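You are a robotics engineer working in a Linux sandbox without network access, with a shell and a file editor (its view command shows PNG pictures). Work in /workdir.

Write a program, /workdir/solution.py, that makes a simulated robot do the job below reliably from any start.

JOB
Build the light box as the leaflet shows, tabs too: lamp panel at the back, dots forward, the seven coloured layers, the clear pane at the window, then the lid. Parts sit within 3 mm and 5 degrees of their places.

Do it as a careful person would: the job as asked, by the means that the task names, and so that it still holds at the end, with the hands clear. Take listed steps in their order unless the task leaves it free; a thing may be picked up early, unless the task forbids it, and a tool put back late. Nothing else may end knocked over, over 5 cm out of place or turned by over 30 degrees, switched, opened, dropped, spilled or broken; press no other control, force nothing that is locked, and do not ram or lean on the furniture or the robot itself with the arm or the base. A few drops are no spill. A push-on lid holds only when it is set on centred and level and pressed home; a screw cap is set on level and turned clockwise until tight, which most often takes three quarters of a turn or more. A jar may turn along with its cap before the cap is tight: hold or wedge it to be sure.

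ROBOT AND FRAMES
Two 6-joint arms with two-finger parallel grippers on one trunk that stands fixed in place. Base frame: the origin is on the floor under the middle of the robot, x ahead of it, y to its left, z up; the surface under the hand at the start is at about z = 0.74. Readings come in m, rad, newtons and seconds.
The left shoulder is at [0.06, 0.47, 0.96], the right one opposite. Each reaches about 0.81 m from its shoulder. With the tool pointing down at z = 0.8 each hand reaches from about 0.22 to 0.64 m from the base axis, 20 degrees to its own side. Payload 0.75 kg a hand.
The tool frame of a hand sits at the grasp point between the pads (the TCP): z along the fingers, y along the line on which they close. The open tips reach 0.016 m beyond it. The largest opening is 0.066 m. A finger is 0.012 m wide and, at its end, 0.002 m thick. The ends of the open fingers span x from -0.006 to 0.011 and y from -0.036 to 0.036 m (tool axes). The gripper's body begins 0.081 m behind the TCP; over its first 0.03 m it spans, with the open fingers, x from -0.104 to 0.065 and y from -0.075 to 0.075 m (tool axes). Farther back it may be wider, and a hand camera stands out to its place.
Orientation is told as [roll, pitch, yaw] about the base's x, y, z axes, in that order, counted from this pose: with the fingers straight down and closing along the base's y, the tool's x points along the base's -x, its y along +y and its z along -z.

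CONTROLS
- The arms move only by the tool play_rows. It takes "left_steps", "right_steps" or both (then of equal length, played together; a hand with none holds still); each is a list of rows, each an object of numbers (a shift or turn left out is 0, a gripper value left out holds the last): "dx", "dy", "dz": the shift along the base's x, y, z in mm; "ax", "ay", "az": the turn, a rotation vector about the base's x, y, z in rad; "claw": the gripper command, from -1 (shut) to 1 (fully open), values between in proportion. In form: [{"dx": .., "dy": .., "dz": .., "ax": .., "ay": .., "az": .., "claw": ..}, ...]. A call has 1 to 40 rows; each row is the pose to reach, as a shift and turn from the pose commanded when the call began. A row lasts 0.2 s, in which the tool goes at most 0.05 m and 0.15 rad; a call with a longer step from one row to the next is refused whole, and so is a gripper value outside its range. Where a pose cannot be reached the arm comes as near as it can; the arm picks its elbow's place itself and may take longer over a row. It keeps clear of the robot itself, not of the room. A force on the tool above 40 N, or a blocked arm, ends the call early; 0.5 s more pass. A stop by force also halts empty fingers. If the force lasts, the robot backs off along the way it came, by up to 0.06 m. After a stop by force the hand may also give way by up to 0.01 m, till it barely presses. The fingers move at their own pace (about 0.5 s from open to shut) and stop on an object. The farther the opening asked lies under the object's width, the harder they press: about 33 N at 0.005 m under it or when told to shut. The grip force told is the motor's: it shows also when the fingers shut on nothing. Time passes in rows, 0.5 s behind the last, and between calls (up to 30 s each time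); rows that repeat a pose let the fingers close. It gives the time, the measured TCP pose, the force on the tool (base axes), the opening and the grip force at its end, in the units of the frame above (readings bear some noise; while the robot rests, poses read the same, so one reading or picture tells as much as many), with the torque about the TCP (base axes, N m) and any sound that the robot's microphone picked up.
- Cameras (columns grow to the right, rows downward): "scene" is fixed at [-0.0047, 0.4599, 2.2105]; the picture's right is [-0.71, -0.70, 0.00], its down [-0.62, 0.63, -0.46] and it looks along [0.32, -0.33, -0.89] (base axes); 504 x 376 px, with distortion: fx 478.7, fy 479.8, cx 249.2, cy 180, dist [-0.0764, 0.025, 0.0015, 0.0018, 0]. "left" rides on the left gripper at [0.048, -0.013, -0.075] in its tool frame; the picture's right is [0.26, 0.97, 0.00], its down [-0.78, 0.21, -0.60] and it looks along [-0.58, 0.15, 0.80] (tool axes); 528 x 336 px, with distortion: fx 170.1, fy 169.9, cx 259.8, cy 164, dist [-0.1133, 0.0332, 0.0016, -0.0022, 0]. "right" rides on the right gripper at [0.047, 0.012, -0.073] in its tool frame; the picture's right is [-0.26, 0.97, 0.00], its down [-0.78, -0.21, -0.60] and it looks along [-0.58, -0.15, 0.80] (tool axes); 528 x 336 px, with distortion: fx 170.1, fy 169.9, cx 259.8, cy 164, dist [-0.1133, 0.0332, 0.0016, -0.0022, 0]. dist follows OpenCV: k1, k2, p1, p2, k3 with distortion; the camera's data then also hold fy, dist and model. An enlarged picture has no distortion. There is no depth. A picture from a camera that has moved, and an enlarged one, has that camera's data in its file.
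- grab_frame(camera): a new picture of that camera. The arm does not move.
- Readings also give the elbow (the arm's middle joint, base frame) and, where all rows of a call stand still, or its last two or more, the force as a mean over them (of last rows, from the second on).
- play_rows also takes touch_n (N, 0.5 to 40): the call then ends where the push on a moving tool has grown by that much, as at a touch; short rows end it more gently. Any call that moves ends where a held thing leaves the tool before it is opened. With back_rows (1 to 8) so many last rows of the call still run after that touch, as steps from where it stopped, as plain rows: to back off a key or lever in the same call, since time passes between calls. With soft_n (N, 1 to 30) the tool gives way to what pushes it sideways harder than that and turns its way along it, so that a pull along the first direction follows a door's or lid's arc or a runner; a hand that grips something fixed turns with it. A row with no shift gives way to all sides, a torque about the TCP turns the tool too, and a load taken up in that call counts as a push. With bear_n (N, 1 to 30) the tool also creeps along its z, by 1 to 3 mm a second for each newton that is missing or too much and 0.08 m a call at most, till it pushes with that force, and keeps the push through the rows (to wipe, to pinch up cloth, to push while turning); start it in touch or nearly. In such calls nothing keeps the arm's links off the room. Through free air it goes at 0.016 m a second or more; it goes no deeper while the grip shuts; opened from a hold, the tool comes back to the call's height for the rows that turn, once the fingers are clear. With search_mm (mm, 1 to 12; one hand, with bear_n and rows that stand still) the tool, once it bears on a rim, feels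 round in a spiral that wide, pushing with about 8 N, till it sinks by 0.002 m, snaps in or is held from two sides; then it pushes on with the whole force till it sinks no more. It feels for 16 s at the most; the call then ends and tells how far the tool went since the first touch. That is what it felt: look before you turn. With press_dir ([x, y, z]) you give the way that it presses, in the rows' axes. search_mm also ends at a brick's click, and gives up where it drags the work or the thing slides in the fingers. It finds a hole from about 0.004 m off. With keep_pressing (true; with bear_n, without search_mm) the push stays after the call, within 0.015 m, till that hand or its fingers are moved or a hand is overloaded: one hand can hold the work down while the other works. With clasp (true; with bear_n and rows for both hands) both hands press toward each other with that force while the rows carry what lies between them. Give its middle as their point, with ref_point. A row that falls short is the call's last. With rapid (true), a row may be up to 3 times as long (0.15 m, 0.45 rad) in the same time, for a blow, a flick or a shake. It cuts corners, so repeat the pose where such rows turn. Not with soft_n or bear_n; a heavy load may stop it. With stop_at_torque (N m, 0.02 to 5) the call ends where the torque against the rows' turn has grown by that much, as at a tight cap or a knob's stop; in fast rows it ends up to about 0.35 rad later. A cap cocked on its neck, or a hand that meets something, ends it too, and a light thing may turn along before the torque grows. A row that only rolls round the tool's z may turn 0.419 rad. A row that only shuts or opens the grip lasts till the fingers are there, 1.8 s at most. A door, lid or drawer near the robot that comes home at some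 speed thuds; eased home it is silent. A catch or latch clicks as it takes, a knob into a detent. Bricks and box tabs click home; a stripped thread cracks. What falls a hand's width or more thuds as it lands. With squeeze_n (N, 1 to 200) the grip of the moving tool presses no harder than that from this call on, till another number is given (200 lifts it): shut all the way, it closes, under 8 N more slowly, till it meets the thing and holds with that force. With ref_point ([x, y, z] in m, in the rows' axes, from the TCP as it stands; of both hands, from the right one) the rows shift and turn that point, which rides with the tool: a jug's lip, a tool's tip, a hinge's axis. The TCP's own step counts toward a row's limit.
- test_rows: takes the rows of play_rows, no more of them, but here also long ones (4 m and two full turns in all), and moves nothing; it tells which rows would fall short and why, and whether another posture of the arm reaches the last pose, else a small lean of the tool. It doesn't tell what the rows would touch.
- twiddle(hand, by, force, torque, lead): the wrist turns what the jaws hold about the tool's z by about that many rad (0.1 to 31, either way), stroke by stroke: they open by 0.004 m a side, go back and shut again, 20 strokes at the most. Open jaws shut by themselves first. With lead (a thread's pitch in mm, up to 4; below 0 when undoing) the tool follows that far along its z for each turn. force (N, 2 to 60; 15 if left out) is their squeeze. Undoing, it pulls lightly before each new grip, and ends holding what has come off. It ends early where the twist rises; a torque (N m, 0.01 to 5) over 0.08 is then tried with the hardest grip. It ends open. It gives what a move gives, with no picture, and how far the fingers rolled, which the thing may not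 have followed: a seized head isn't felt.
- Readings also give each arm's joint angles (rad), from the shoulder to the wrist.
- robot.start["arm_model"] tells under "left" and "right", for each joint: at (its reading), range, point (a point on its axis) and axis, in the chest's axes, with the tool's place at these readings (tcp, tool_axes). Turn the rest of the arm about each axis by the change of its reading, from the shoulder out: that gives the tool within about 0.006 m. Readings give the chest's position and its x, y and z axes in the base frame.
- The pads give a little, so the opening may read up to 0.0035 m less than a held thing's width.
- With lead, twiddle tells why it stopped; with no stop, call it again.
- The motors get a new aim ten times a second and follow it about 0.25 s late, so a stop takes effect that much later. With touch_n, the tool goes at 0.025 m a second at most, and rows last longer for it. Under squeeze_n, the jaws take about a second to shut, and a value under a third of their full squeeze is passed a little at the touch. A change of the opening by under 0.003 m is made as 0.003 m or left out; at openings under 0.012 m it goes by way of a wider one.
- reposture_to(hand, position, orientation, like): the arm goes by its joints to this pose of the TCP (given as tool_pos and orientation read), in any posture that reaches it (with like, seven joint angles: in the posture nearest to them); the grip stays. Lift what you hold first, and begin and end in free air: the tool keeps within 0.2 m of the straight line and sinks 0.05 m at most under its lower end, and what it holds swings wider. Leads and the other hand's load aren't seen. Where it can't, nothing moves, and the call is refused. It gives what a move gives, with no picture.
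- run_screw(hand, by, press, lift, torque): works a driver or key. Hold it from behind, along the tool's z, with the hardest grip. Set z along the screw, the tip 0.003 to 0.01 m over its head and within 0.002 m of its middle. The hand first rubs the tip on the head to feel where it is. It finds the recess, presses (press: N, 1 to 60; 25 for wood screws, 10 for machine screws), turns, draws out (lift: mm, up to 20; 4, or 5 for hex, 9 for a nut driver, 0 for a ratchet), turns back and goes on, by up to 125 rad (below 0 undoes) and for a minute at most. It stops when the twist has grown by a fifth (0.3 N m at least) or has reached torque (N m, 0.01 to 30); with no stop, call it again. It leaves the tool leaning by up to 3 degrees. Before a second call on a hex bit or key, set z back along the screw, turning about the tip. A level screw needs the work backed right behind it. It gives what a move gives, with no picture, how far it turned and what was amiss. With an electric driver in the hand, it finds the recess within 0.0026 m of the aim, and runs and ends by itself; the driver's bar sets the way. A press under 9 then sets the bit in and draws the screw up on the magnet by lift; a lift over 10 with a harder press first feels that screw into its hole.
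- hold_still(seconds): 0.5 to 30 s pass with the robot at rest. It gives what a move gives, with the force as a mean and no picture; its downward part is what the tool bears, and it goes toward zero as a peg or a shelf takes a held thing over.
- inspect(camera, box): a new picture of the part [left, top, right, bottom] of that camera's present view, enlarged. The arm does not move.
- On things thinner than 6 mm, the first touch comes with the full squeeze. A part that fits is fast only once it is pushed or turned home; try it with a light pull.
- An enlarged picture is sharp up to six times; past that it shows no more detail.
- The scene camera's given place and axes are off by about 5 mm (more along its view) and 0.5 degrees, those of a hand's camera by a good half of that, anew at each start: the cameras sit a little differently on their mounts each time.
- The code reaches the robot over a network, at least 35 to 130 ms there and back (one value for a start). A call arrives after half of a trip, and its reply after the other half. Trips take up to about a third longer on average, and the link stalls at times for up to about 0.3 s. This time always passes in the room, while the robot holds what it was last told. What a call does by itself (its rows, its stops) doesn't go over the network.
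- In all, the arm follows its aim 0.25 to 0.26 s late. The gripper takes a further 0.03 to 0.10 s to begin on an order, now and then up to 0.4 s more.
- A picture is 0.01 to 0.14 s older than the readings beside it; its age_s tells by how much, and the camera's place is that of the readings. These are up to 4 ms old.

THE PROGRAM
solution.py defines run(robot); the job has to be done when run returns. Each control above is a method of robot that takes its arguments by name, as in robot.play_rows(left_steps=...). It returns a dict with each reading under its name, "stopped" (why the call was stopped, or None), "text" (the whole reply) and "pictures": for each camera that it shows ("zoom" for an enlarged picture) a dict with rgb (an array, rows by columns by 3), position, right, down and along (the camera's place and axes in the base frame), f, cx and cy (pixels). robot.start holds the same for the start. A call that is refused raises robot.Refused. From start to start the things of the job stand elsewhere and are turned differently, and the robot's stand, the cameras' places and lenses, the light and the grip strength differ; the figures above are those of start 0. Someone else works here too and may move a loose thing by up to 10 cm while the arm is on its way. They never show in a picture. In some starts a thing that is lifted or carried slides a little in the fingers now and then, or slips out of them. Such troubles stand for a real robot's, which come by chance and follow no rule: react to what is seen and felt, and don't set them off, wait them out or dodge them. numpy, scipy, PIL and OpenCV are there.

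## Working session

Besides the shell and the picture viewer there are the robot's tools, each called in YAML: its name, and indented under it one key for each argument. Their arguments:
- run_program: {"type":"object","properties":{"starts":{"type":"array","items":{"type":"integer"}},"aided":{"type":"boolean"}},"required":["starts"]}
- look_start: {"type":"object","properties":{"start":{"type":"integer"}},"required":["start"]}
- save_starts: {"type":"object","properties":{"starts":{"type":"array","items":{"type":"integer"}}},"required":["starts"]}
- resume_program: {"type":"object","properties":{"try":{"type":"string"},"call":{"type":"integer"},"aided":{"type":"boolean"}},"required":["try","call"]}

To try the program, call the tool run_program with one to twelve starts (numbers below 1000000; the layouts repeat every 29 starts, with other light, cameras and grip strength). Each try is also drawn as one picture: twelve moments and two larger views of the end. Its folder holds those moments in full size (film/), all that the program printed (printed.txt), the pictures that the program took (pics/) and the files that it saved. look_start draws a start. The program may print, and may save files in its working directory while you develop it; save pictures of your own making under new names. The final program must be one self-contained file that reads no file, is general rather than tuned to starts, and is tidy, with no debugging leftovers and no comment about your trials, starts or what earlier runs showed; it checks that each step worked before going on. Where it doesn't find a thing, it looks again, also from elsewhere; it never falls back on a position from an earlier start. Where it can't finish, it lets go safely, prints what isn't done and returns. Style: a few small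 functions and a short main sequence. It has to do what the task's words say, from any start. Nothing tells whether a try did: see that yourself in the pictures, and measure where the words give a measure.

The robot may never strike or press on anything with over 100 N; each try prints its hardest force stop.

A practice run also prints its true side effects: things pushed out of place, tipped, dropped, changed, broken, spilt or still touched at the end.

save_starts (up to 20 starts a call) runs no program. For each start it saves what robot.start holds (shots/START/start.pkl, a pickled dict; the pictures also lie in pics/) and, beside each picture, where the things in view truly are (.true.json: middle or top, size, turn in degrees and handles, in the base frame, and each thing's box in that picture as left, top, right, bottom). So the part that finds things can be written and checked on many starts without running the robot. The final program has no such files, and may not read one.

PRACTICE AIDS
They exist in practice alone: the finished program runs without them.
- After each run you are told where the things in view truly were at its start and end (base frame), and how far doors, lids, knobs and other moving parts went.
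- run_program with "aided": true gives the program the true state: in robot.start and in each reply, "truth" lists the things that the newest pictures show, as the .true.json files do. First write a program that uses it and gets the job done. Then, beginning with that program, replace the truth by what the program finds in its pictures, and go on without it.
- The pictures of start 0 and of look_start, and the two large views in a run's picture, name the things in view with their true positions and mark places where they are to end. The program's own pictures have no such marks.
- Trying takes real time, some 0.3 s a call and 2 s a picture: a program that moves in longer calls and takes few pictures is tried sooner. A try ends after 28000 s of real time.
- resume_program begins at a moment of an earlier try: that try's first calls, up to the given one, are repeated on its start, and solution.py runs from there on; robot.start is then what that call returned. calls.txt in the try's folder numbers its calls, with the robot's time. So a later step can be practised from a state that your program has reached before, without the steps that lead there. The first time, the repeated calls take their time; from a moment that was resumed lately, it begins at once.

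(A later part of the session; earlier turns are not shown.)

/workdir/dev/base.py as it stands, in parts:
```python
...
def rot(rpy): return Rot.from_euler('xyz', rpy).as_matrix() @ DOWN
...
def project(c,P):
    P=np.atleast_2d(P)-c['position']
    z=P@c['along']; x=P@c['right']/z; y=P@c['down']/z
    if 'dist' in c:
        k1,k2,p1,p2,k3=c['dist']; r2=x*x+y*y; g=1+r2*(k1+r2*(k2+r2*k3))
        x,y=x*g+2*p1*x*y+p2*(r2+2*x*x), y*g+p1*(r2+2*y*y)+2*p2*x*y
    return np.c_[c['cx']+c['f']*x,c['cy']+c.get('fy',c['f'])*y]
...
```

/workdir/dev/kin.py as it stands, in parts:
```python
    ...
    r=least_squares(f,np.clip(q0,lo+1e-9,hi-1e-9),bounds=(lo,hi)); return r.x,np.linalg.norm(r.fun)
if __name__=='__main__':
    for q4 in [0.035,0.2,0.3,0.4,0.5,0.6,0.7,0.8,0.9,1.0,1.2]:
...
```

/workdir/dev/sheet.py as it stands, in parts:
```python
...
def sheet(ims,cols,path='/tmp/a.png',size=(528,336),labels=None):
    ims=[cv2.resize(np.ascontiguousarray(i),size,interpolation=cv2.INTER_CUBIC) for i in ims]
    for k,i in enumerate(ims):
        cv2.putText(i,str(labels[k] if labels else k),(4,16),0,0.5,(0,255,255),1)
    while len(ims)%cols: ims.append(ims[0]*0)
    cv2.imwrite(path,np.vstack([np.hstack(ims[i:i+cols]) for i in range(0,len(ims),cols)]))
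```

View /tmp/a.png

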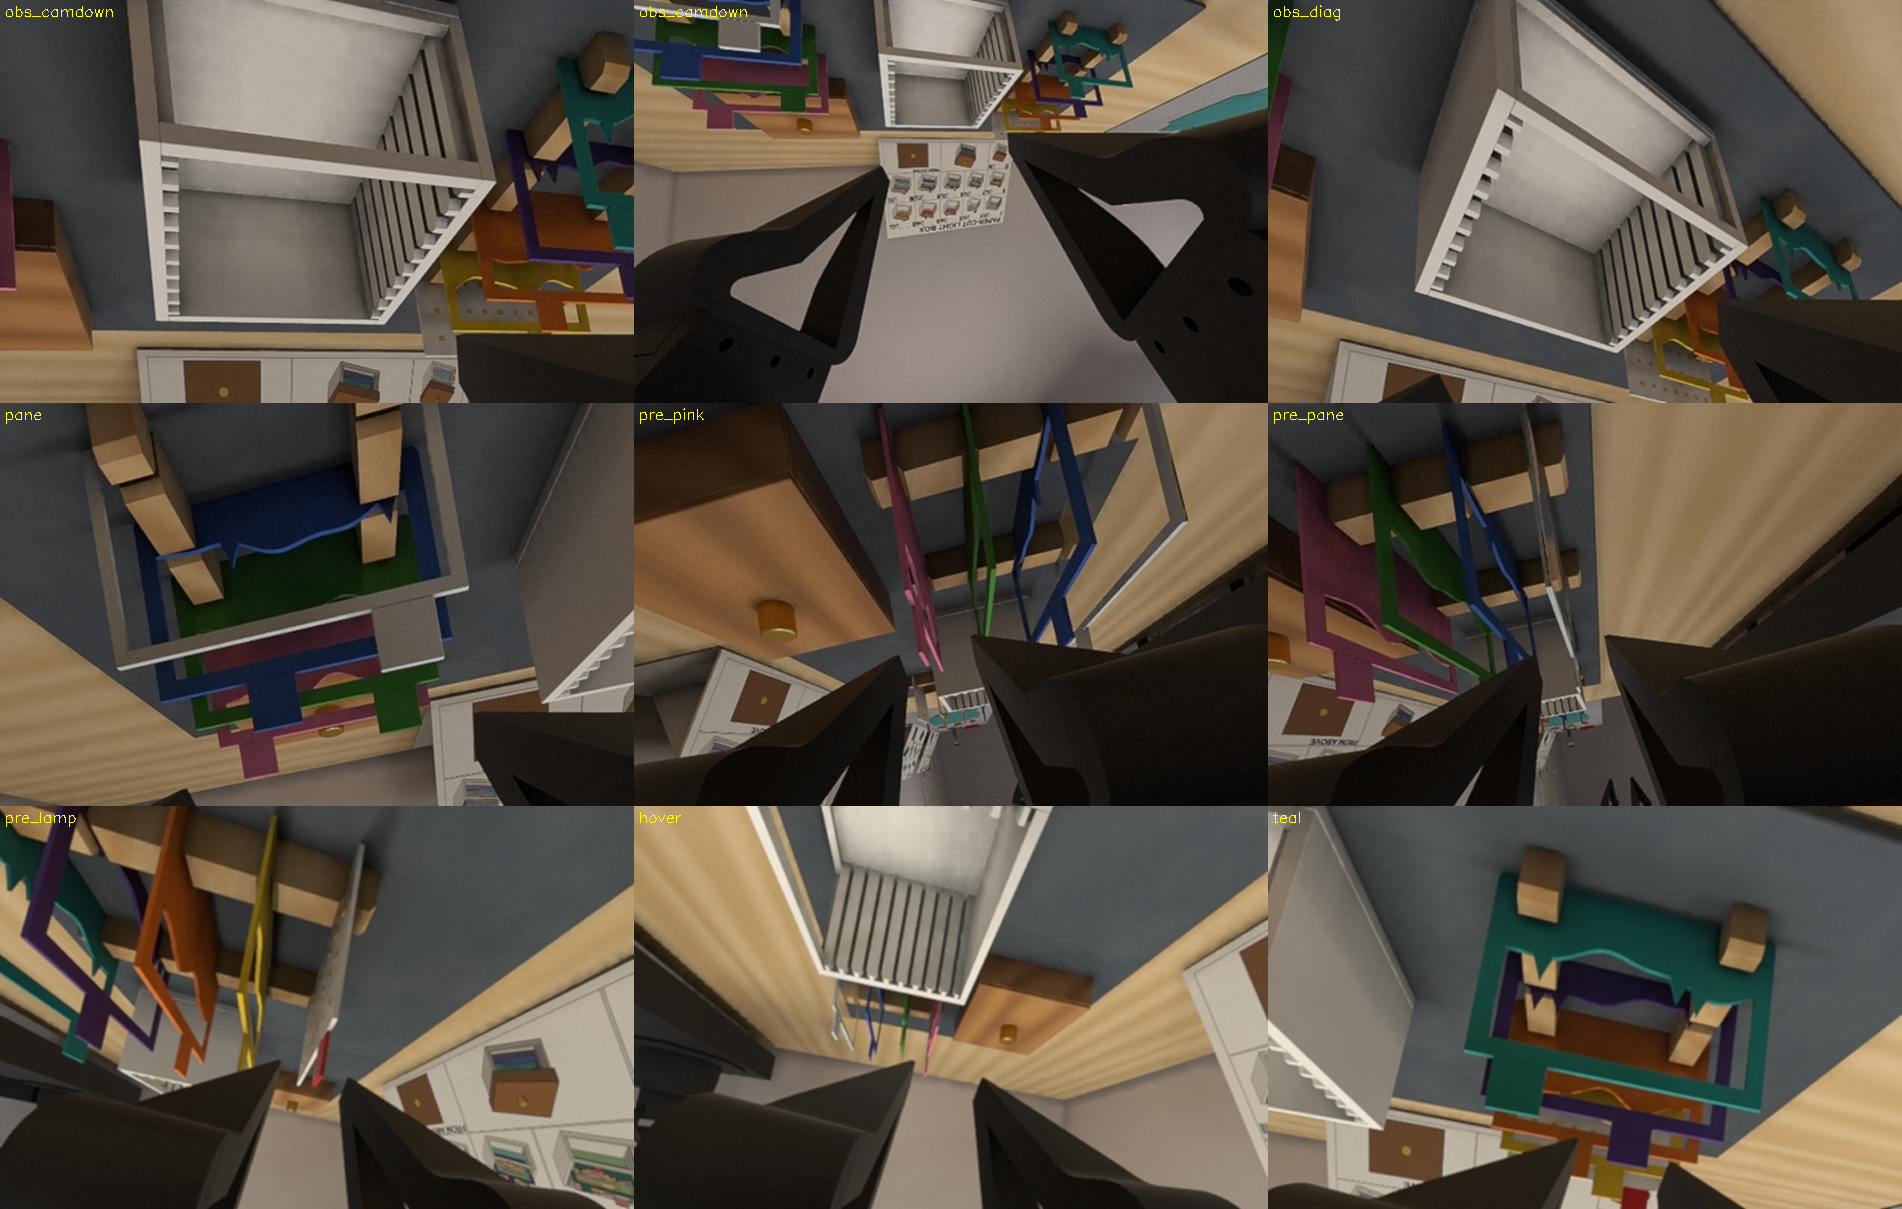

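```bash
cd /workdir; cat > dev/vis0.py <<'EOF'
import numpy as np, cv2, pickle
from scipy.spatial.transform import Rotation as Rot
from scipy.ndimage import map_coordinates
from scipy.optimize import least_squares
def pose(p=(0,0,0),R=np.eye(3)):
    T=np.eye(4); T[:3,:3]=R; T[:3,3]=p; return T
def campose(c):
    return pose(c['position'],Rot.from_matrix(np.c_[c['right'],c['down'],c['along']]).as_matrix())
def proj(c,T,P):
    Q=(P-T[:3,3])@T[:3,:3]
    return Q[...,:2]/Q[...,2:]*c['f']+[c['cx'],c['cy']]
def nudge(T,d): return pose(T[:3,3]+d[:3],Rot.from_rotvec(d[3:]).as_matrix()@T[:3,:3])
def inside(B,P): return ((P[:,None]>B[:,0])&(P[:,None]<B[:,1])).all(2).any(1)
def sample(B,step):
    idx=[];W=[];D=[]
    for b,(lo,hi) in enumerate(B):
        for a in range(3):
            i,j=(a+1)%3,(a+2)%3; n=max(1,int((hi[a]-lo[a])/step))
            if hi[a]-lo[a]<0.0035: continue
            for u in (0,1):
                for v in (0,1):
                    w=np.zeros((n,3)); w[:,a]=(np.arange(n)+.5)/n; w[:,i]=u; w[:,j]=v
                    P=lo+w*(hi-lo); E=np.eye(3)*1e-4
                    occ=sum(inside(B,P+s*E[i]+t*E[j]).astype(int) for s in (-1,1) for t in (-1,1))
                    k=occ%2==1
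                    idx+=[b]*k.sum(); W+=list(w[k]); D+=[np.eye(3)[a]]*k.sum()
    return np.array(idx),np.array(W),np.array(D)
def points(B,idx,W): return B[idx,0]+W*(B[idx,1]-B[idx,0])
def hidden(B,P,eye):
    d=eye-P; d=np.where(abs(d)<1e-9,1e-9,d)
    a=(B[:,0]+2e-5-P[:,None])/d[:,None]; b=(B[:,1]-2e-5-P[:,None])/d[:,None]
    t0=np.minimum(a,b).max(2); t1=np.maximum(a,b).min(2)
    return ((t1>t0)&(t1>0)&(t0<1)).any(1)
def search(c,u,n,rad):
    img=cv2.GaussianBlur(c['rgb'].astype(np.float32),(0,0),0.6)
    s=np.arange(-rad-1,rad+1.01,0.5); t=np.c_[-n[:,1],n[:,0]]
    prof=0
    for k in (-2,-1,0,1,2):
        q=(u[:,None]+s[None,:,None]*n[:,None]+k*t[:,None]).astype(np.float32)
        prof=prof+cv2.remap(img,q[...,0],q[...,1],cv2.INTER_LINEAR,borderMode=cv2.BORDER_REPLICATE)/5
    g=np.linalg.norm(prof[:,2:]-prof[:,:-2],axis=2); s=s[1:-1]
    pk=(g[:,1:-1]>=g[:,:-2])&(g[:,1:-1]>g[:,2:])
    sc=pk*np.minimum(g[:,1:-1],25)*np.exp(-0.5*(s[1:-1]/(0.7*rad))**2)
    j=sc.argmax(1)+1; r=np.arange(len(u)); a,b,cc=g[r,j-1],g[r,j],g[r,j+1]
    off=s[j]+0.25*(a-cc)/np.minimum(a-2*b+cc,-1e-6)
    return off,np.where(sc.max(1)>0,b,0)
def overlay(c,uvs,k=2,gamma=0.7):
    im=cv2.resize((255*(c['rgb'][:,:,::-1]/255.)**gamma).astype(np.uint8),None,fx=k,fy=k,interpolation=cv2.INTER_CUBIC)
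    for u,col in uvs:
        for x in u:
            if np.isfinite(x).all() and abs(x).max()<3000: cv2.circle(im,tuple(np.round(((x+.5)*k-.5)*16).astype(int)),16,col,-1,cv2.LINE_AA,4)
    return im
def sym(x0,x1,y0,y1,z0,z1): return [[[x0,y0,z0],[x1,y1,z1]],[[x0,-y1,z0],[x1,-y0,z1]]]
def frame_boxes(p):
    X,Y,H=57,72.5,93; yi=p['yi']
    B=sym(-X,X,yi,Y,0,H)+[[[p['xb'],-yi,0],[X,yi,H]],[[-X,-yi,p['zt']],[p['xf'],yi,H]],[[-X,-yi,0],[p['xf'],yi,p['zb']]],[[-X,-yi,0],[X,yi,p['floor']]]]
    for k in range(1,9):
        x=p['x0']+(k-4.5)*p['pitch']
        B+=sym(x-p['rw'],x+p['rw'],p['yr'],yi,0,p['zr'])+sym(x-p['tw'],x+p['tw'],p['yr'],yi,H-2,H)
    return np.array(B,float)/1000
FP=dict(yi=66.5,xb=53,zt=85,xf=-53,zb=10,floor=4,x0=0,pitch=11,rw=3.5,tw=1.2,yr=61.5,zr=88)
EOF
cat > /tmp/v.py <<'EOF'
import sys; sys.path.insert(0,'/workdir/dev')
from vis0 import *; from sheet import sheet
L=pickle.load(open('/workdir/runs/006_start1/log.pkl','rb'))
Z=[e[4] for e in L if e[0]=='zoom']
L4=pickle.load(open('/workdir/runs/004_start10/log.pkl','rb')); Z4=[e[4] for e in L4 if e[0]=='zoom']
L5=pickle.load(open('/workdir/runs/005_start1/log.pkl','rb')); Z5=[e[4] for e in L5 if e[0]=='zoom']
import json
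c=json.load(open('/workdir/runs/003_start10/pics/007_zoom.json')); c['rgb']=cv2.imread('/workdir/runs/003_start10/pics/007_zoom.png')[:,:,::-1].copy()
O=np.array([.495,.03,.748]); B=frame_boxes(FP); idx,W,D=sample(B,0.004)
views=[]
def coarse(c,T,P,D,sig):
    g=cv2.GaussianBlur(c['rgb'].astype(np.float32),(0,0),1.0)
    gx=cv2.Sobel(g,cv2.CV_32F,1,0); gy=cv2.Sobel(g,cv2.CV_32F,0,1)
    k=(gx**2+gy**2).argmax(2)[...,None]; gx=np.take_along_axis(gx,k,2)[...,0]; gy=np.take_along_axis(gy,k,2)[...,0]
    e=cv2.Canny(gx.astype(np.int16),gy.astype(np.int16),15,40,L2gradient=True)>0
    ang=np.arctan2(gy,gx)
    DT=np.stack([cv2.distanceTransform((~(e&(np.abs(np.cos(ang-b*np.pi/12))>np.cos(0.25)))).astype(np.uint8),cv2.DIST_L2,3) for b in range(12)])
    u=proj(c,T,P); t=proj(c,T,P+D*1e-3)-u; bins=np.round((np.arctan2(t[:,1],t[:,0])+np.pi/2)/np.pi*12).astype(int)%12
    rng=np.random.default_rng(0); H=np.zeros((1,6)); h,w=e.shape
    for s,tau in [(1,15),(.4,10),(.2,6),(.1,4),(.04,3)]:
        d=H[rng.integers(len(H),size=3000)]+rng.normal(size=(3000,6))*sig*s
        R=Rot.from_rotvec(d[:,3:]).as_matrix()
        c0=P.mean(0)
        Q=np.einsum('hij,pj->hpi',R,P-c0)+c0+d[:,None,:3]
        uu=np.round(proj(c,T,Q)).astype(int)
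        ok=(uu[...,0]>=0)&(uu[...,0]<w)&(uu[...,1]>=0)&(uu[...,1]<h)
        cost=np.where(ok,np.minimum(DT[bins,uu[...,1].clip(0,h-1),uu[...,0].clip(0,w-1)],tau),tau*0.8).mean(1)
        o=np.argsort(cost)[:30]; H=d[o]
    d=H[0]; R=Rot.from_rotvec(d[3:]).as_matrix(); M=pose(c0+d[:3]-R@c0,R)
    return np.linalg.inv(M)@T,cost[o[0]]
for c in [Z[0],Z[2],Z[3],Z[8],c,Z4[1],Z4[2]]:
    T=campose(c); P=points(B,idx,W)+O; u=proj(c,T,P)
    k=~hidden(B,P-O,T[:3,3]-O)&(u>0).all(1)&(u<c['rgb'].shape[1::-1]).all(1)&(idx<6)
    T2,cost=coarse(c,T,P[k],D[k],np.array([.012]*3+[.04]*3))
    print(cost,(T2[:3,3]-T[:3,3]).round(4),np.degrees(Rot.from_matrix(T2[:3,:3]@T[:3,:3].T).as_rotvec()).round(2))
    views.append([c,T2])
pickle.dump(views,open('/tmp/views.pkl','wb'))
ims=[]
for c,T in views:
    P=points(B,idx,W)+O; k=~hidden(B,P-O,T[:3,3]-O)
    ims.append(overlay(c,[(proj(c,T,P[k]),(0,0,255))]))
sheet(ims[:6],3,size=(634,403))
EOF
python3 /tmp/v.py
```

```text
1.2181578 [0.004  0.0015 0.0041] [-1.95 -2.32  2.5 ]
1.4472992 [-0.0033  0.0049  0.0096] [-1.84 -2.06  2.12]
0.9422153 [0.0049 0.0014 0.0027] [-2.1  -1.94  2.91]
0.8470913 [ 0.0002  0.005  -0.0088] [ 0.83 -0.94 -2.12]
0.8864907 [-0.0008  0.0019  0.0029] [-0.11  0.21 -0.27]
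0.9801152 [-0.01   -0.0053 -0.0205] [ 0.91 -3.45 -1.73]
0.6330147 [ 0.0173 -0.0054 -0.0127] [ 0.93  1.85 -2.16]
```

View /tmp/a.png

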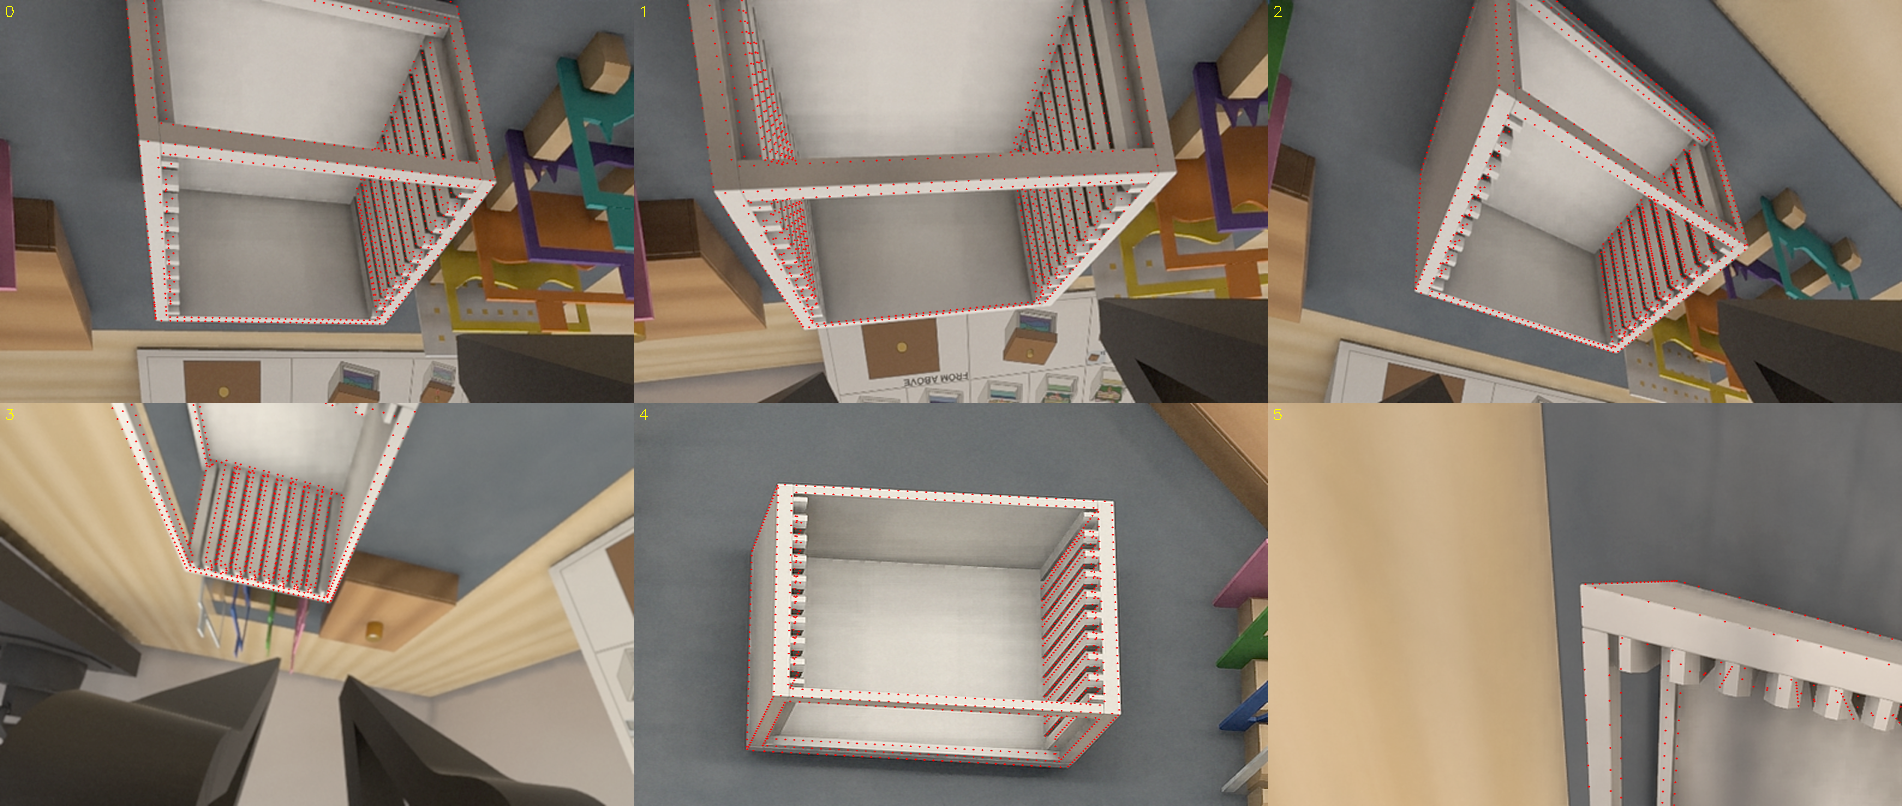

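```bash
cd /workdir; cat > /tmp/v.py <<'EOF'
import sys; sys.path.insert(0,'/workdir/dev')
from vis0 import *; from sheet import sheet
views=pickle.load(open('/tmp/views.pkl','rb'))[:5]
O=np.array([.495,.03,.748])
p=dict(FP); p.update(pitch=10.5,zt=85)
def bundle(views,builder,p,keys,O,rads,sel=lambda idx:idx>=0,step=0.003):
  for rad in rads:
    B=builder(p); idx,W,D=sample(B,step); obs=[]
    for c,T in views:
        P=points(B,idx,W)+O; u=proj(c,T,P)
        k=~hidden(B,P-O,T[:3,3]-O)&(u>3).all(1)&(u<np.array(c['rgb'].shape[1::-1])-3).all(1)&sel(idx)
        t=proj(c,T,P[k]+D[k]*1e-4)-u[k]; t/=np.linalg.norm(t,axis=1)[:,None]; n=np.c_[-t[:,1],t[:,0]]
        off,g=search(c,u[k],n,rad); ok=g>4
        obs.append((np.flatnonzero(k)[ok],n[ok],(u[k]+n*off[:,None])[ok]))
    def f(x):
        q=dict(p); q.update({k:p[k]+1000*v for k,v in zip(keys,x)}); P=points(builder(q),idx,W)+O; r=[x[:len(keys)]*10]
        for i,((c,T),(k,n,m)) in enumerate(zip(views,obs)):
            r.append(((proj(c,nudge(T,x[len(keys)+6*i:][:6]),P[k])-m)*n).sum(1))
        return np.concatenate(r)
    s=least_squares(f,np.zeros(len(keys)+6*len(views)),loss='cauchy',f_scale=0.2+rad*0.1,x_scale=0.001,max_nfev=25)
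    p.update({k:p[k]+1000*v for k,v in zip(keys,s.x)})
    for i,v in enumerate(views): v[1]=nudge(v[1],s.x[len(keys)+6*i:][:6])
    print(rad,np.median(abs(s.fun)).round(3),(abs(s.fun)<.5).mean().round(2),{k:round(float(p[k]),2) for k in keys})
def rectify(c,T,o,a,b,ra,rb,k):
    A,Bv=np.meshgrid(np.arange(ra[0]*k,ra[1]*k)/k/1000,np.arange(rb[0]*k,rb[1]*k)/k/1000)
    u=proj(c,T,o+A[...,None]*np.array(a)+Bv[...,None]*np.array(b)).astype(np.float32)
    im=cv2.remap(c['rgb'][:,:,::-1].copy(),u[...,0],u[...,1],cv2.INTER_CUBIC)
    for x in range(int(np.ceil(ra[0]/10))*10,ra[1],10):
        cv2.line(im,((x-ra[0])*k,0),((x-ra[0])*k,8),(0,0,255),1); cv2.putText(im,str(x),((x-ra[0])*k-8,20),0,.4,(0,0,255))
    for x in range(int(np.ceil(rb[0]/10))*10,rb[1],10):
        cv2.line(im,(0,(x-rb[0])*k),(8,(x-rb[0])*k),(0,0,255),1); cv2.putText(im,str(x),(10,(x-rb[0])*k+4),0,.4,(0,0,255))
    return im
if __name__=='__main__':
    bundle(views,frame_boxes,p,['yi','xb','zt','xf','zb','floor'],O,[4,3,2,2],lambda i:i<6)
    pickle.dump((views,p),open('/tmp/views2.pkl','wb'))
    top=O+[0,0,.093]
    ims=[rectify(*views[i],top,[1,0,0],[0,s,0],(-62,62),(54,78),10) for i,s in [(4,1),(4,-1),(0,-1),(2,-1),(3,-1)]]
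    cv2.imwrite('/tmp/a.png',np.vstack(ims))
EOF
cp /tmp/v.py dev/geo.py; python3 /tmp/v.py
```

```text
4 0.189 0.8 {'yi': 65.63, 'xb': 51.92, 'zt': 84.34, 'xf': -52.07, 'zb': 13.01, 'floor': 2.44}
3 0.167 0.84 {'yi': 65.59, 'xb': 51.91, 'zt': 84.3, 'xf': -52.11, 'zb': 13.5, 'floor': 1.62}
2 0.145 0.88 {'yi': 65.58, 'xb': 51.85, 'zt': 84.33, 'xf': -52.11, 'zb': 13.51, 'floor': 1.72}
2 0.145 0.88 {'yi': 65.58, 'xb': 51.85, 'zt': 84.34, 'xf': -52.11, 'zb': 13.5, 'floor': 1.73}
```

View /tmp/a.png

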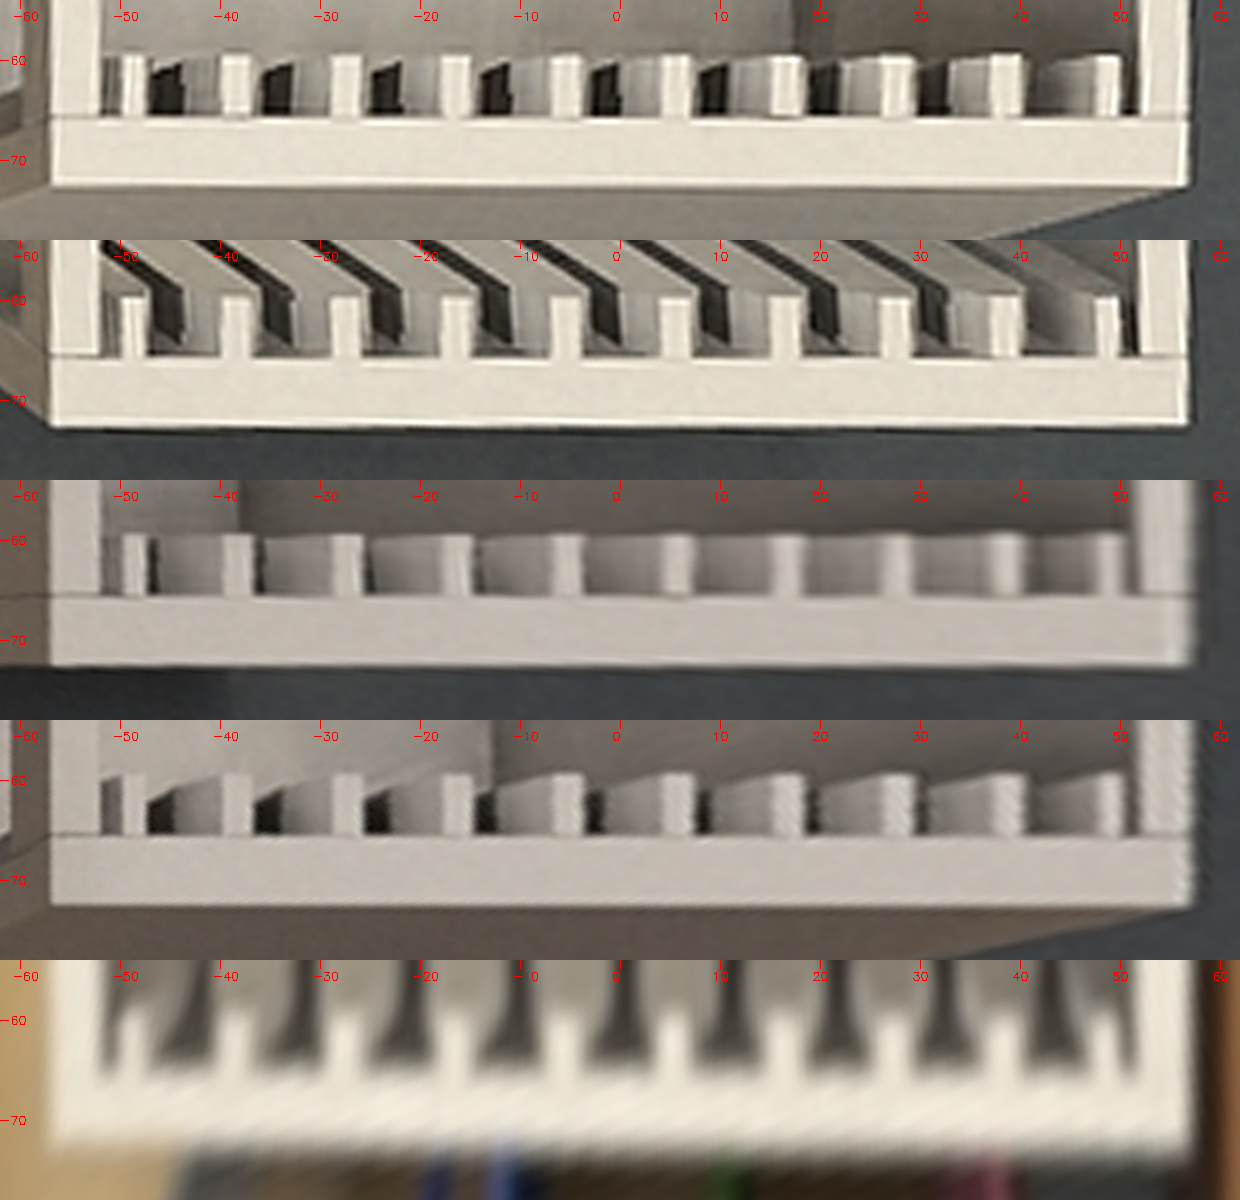

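```bash
cd /workdir; cat > /tmp/v.py <<'EOF'
import sys; sys.path.insert(0,'/workdir/dev')
from vis0 import *; from sheet import sheet
L=pickle.load(open('/workdir/runs/006_start1/log.pkl','rb'))
Z=[e[4] for e in L if e[0]=='zoom']
a=Z[9]['rgb'][40:290,160:440]; b=Z[4]['rgb'][0:250,60:400]
g=lambda x:cv2.resize((255*(x[:,:,::-1]/255.)**0.6).astype(np.uint8),None,fx=3,fy=3,interpolation=cv2.INTER_CUBIC)
cv2.imwrite('/tmp/a.png',np.hstack([g(a),g(b)]))
EOF
python3 /tmp/v.py
```

```text
(no output)
```

View /tmp/a.png

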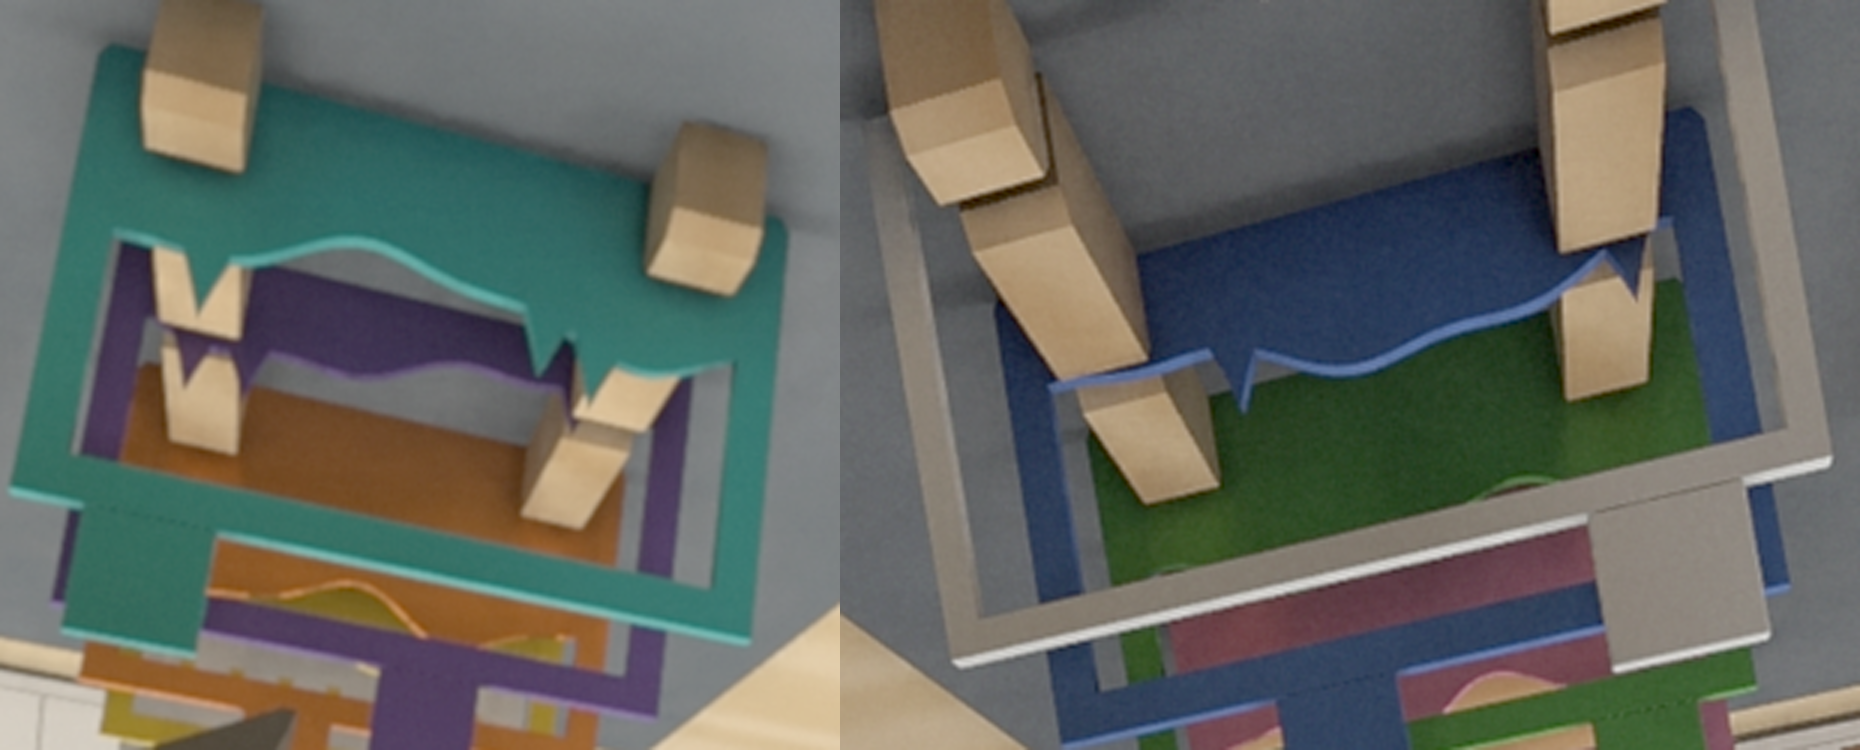

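```bash
cd /workdir; cat >> dev/vis0.py <<'EOF'
def coarse(c,T,P,D,sig,n=3000):
    g=cv2.GaussianBlur(c['rgb'].astype(np.float32),(0,0),1.0)
    gx=cv2.Sobel(g,cv2.CV_32F,1,0); gy=cv2.Sobel(g,cv2.CV_32F,0,1)
    k=(gx**2+gy**2).argmax(2)[...,None]; gx=np.take_along_axis(gx,k,2)[...,0]; gy=np.take_along_axis(gy,k,2)[...,0]
    e=cv2.Canny(gx.astype(np.int16),gy.astype(np.int16),15,40,L2gradient=True)>0
    ang=np.arctan2(gy,gx)
    DT=np.stack([cv2.distanceTransform((~(e&(np.abs(np.cos(ang-b*np.pi/12))>np.cos(0.25)))).astype(np.uint8),cv2.DIST_L2,3) for b in range(12)])
    u=proj(c,T,P); t=proj(c,T,P+D*1e-3)-u; bins=np.round((np.arctan2(t[:,1],t[:,0])+np.pi/2)/np.pi*12).astype(int)%12
    rng=np.random.default_rng(0); H=np.zeros((1,6)); h,w=e.shape
    for s,tau in [(1,15),(.4,10),(.2,6),(.1,4),(.04,3)]:
        d=H[rng.integers(len(H),size=n)]+rng.normal(size=(n,6))*sig*s
        R=Rot.from_rotvec(d[:,3:]).as_matrix()
        c0=P.mean(0)
        Q=np.einsum('hij,pj->hpi',R,P-c0)+c0+d[:,None,:3]
        uu=np.round(proj(c,T,Q)).astype(int)
        ok=(uu[...,0]>=0)&(uu[...,0]<w)&(uu[...,1]>=0)&(uu[...,1]<h)
        cost=np.where(ok,np.minimum(DT[bins,uu[...,1].clip(0,h-1),uu[...,0].clip(0,w-1)],tau),tau*0.8).mean(1)
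        o=np.argsort(cost)[:30]; H=d[o]
    d=H[0]; R=Rot.from_rotvec(d[3:]).as_matrix(); M=pose(c0+d[:3]-R@c0,R)
    return np.linalg.inv(M)@T,cost[o[0]]
def loadpic(path):
    import json
    c=json.load(open(path+'.json')); c['rgb']=cv2.imread(path+'.png')[:,:,::-1].copy(); return c
EOF
cat > /tmp/v.py <<'EOF'
import sys; sys.path.insert(0,'/workdir/dev')
from vis0 import *; from sheet import sheet; from geo import bundle, rectify
L=pickle.load(open('/workdir/runs/006_start1/log.pkl','rb'))
Z=[e[4] for e in L if e[0]=='zoom']
def card(p):
    return np.array(sym(-1,1,65-p['sb'],65,0,p['h'])+[[[-1,-65,p['h']-p['tb']],[1,65,p['h']]],[[-1,p['t0'],p['h']-1],[1,p['t1'],107]],[[-1,-65,0],[1,65,0.01]]],float)/1000
out=[]
for c,O,p in [(Z[9],[.452,.235,.748],dict(sb=8,h=87,tb=8,t0=-54,t1=-30)),(Z[4],[.432,-.175,.748],dict(sb=5,h=87,tb=5,t0=30,t1=54))]:
    O=np.array(O); B=card(p); idx,W,D=sample(B,.003); P=points(B,idx,W)+O; T=campose(c)
    k=~hidden(B,P-O,T[:3,3]-O)
    T,cost=coarse(c,T,P[k],D[k],np.array([.01]*3+[.04]*3),8000); print(cost)
    V=[[c,T]]
    bundle(V,card,p,list(p),O,[4,3,2,2,2])
    out.append(rectify(c,V[0][1],O-[.001,0,0],[0,-1,0],[0,0,-1],(-72,72),(-112,8),6))
im=np.hstack(out); im=(255*(im/255.)**0.6).astype(np.uint8)
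cv2.imwrite('/tmp/a.png',im)
EOF
python3 /tmp/v.py
```

```text
1.0256147
4 0.403 0.61 {'sb': 8.29, 'h': 85.45, 'tb': 8.16, 't0': -55.05, 't1': -31.07}
3 0.36 0.64 {'sb': 8.21, 'h': 85.41, 'tb': 8.17, 't0': -55.08, 't1': -31.12}
2 0.251 0.7 {'sb': 8.11, 'h': 85.26, 'tb': 8.05, 't0': -55.09, 't1': -31.14}
2 0.26 0.69 {'sb': 8.05, 'h': 85.25, 'tb': 8.05, 't0': -55.09, 't1': -31.13}
2 0.249 0.69 {'sb': 8.05, 'h': 85.25, 'tb': 8.05, 't0': -55.09, 't1': -31.12}
1.0335189
4 0.253 0.82 {'sb': 5.23, 'h': 86.21, 'tb': 5.25, 't0': 30.88, 't1': 52.93}
3 0.268 0.81 {'sb': 5.22, 'h': 86.16, 'tb': 5.25, 't0': 30.87, 't1': 52.9}
2 0.2 0.85 {'sb': 5.19, 'h': 86.17, 'tb': 5.24, 't0': 30.89, 't1': 52.93}
2 0.209 0.87 {'sb': 5.17, 'h': 86.18, 'tb': 5.24, 't0': 30.91, 't1': 52.94}
2 0.213 0.87 {'sb': 5.17, 'h': 86.18, 'tb': 5.24, 't0': 30.91, 't1': 52.94}
```

View /tmp/a.png

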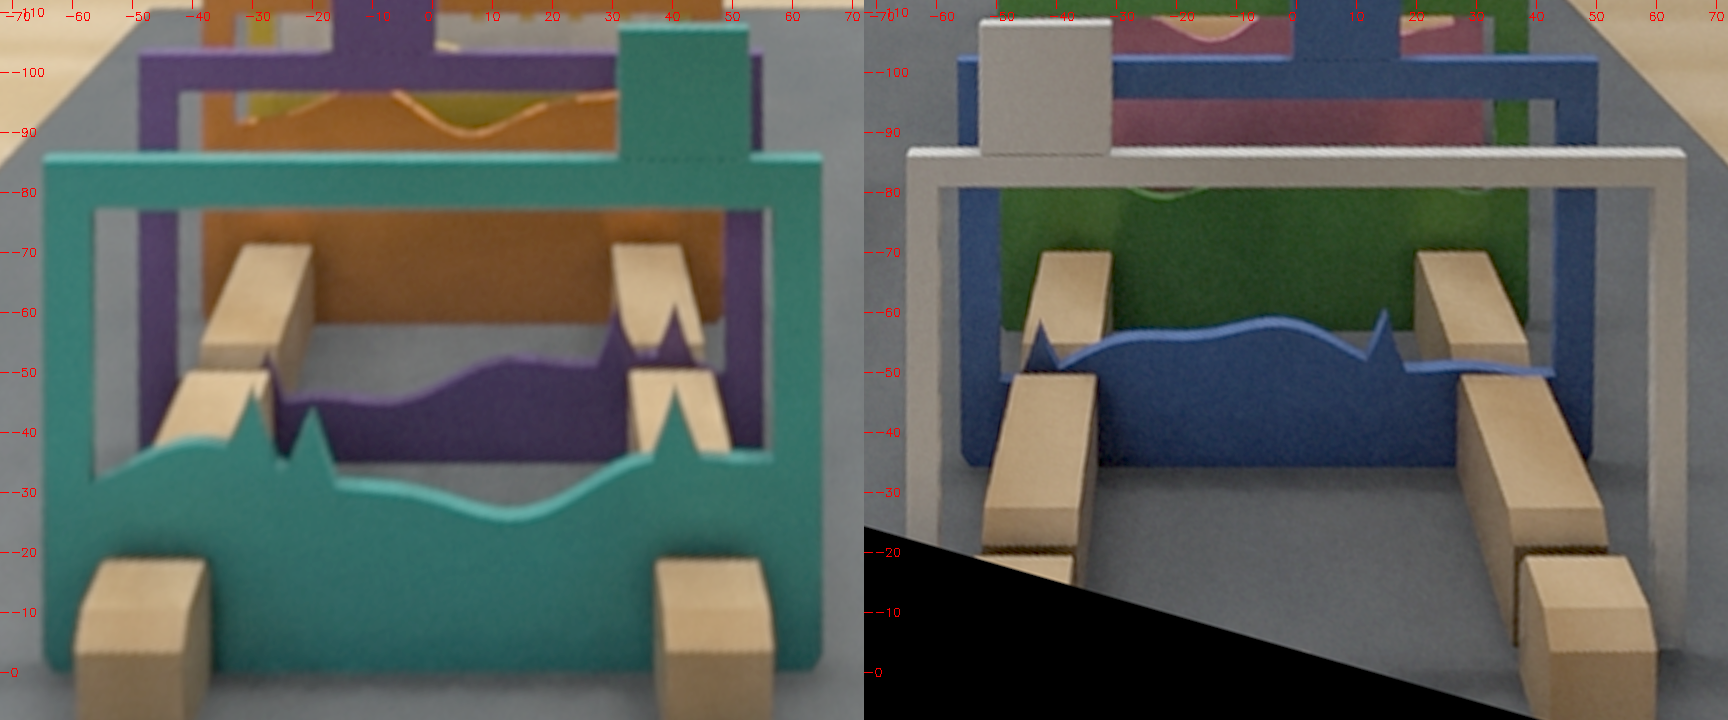

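```bash
cd /workdir; cat > /tmp/v.py <<'EOF'
import sys; sys.path.insert(0,'/workdir/dev')
from base import *; from sheet import sheet
ims=[]
for s in range(12):
    st=pickle.load(open(f'/workdir/shots/{s}/start.pkl','rb')); h='left'
    c=st['pictures'][h]; p=np.array(st[h+'_tool_pos']); R=rot(st[h+'_orientation'])
    C=np.c_[c['right'],c['down'],c['along']]
    if s<4:
        for hh in ('left','right'):
            cc=st['pictures'][hh]; RR=rot(st[hh+'_orientation'])
            print(hh,(RR.T@(cc['position']-st[hh+'_tool_pos'])).round(4),(RR.T@np.c_[cc['right'],cc['down'],cc['along']]).round(3).T.tolist(),cc['f'],cc['cx'],cc['cy'])
    im=cv2.resize((255*(c['rgb'][:,:,::-1]/255.)**.5).astype(np.uint8),None,fx=3,fy=3,interpolation=cv2.INTER_CUBIC)
    for y in (-.033,.033):
        for x in (-.006,.006):
            u=project(c,p+R@[x,y,.016])[0]; cv2.circle(im,tuple(((u+.5)*3).astype(int)),3,(0,0,255),-1)
    ims.append(im[300:540,480:1080])
sheet(ims,3,size=(600,240))
EOF
python3 /tmp/v.py
```

```text
left [ 0.0481 -0.0134 -0.0741] [[0.257, 0.966, 0.001], [-0.775, 0.206, -0.597], [-0.577, 0.153, 0.802]] 170.1 259.8 164.0
right [ 0.0465  0.0121 -0.0724] [[-0.256, 0.967, 0.0], [-0.775, -0.205, -0.598], [-0.578, -0.153, 0.802]] 170.1 259.8 164.0
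left [ 0.0481 -0.0124 -0.0743] [[0.256, 0.967, 0.001], [-0.776, 0.206, -0.596], [-0.577, 0.152, 0.803]] 170.1 259.8 164.0
right [ 0.0488  0.0132 -0.0741] [[-0.255, 0.967, -0.0], [-0.776, -0.205, -0.597], [-0.578, -0.152, 0.802]] 170.1 259.8 164.0
left [ 0.0481 -0.0131 -0.0745] [[0.254, 0.967, 0.0], [-0.776, 0.204, -0.597], [-0.577, 0.152, 0.802]] 170.1 259.8 164.0
right [ 0.0476  0.0127 -0.0743] [[-0.257, 0.967, -0.0], [-0.775, -0.206, -0.597], [-0.577, -0.153, 0.802]] 170.1 259.8 164.0
left [ 0.0485 -0.013  -0.0741] [[0.255, 0.967, -0.0], [-0.775, 0.204, -0.598], [-0.578, 0.153, 0.801]] 170.1 259.8 164.0
right [ 0.0486  0.012  -0.0738] [[-0.257, 0.967, -0.002], [-0.774, -0.207, -0.598], [-0.578, -0.152, 0.802]] 170.1 259.8 164.0
```

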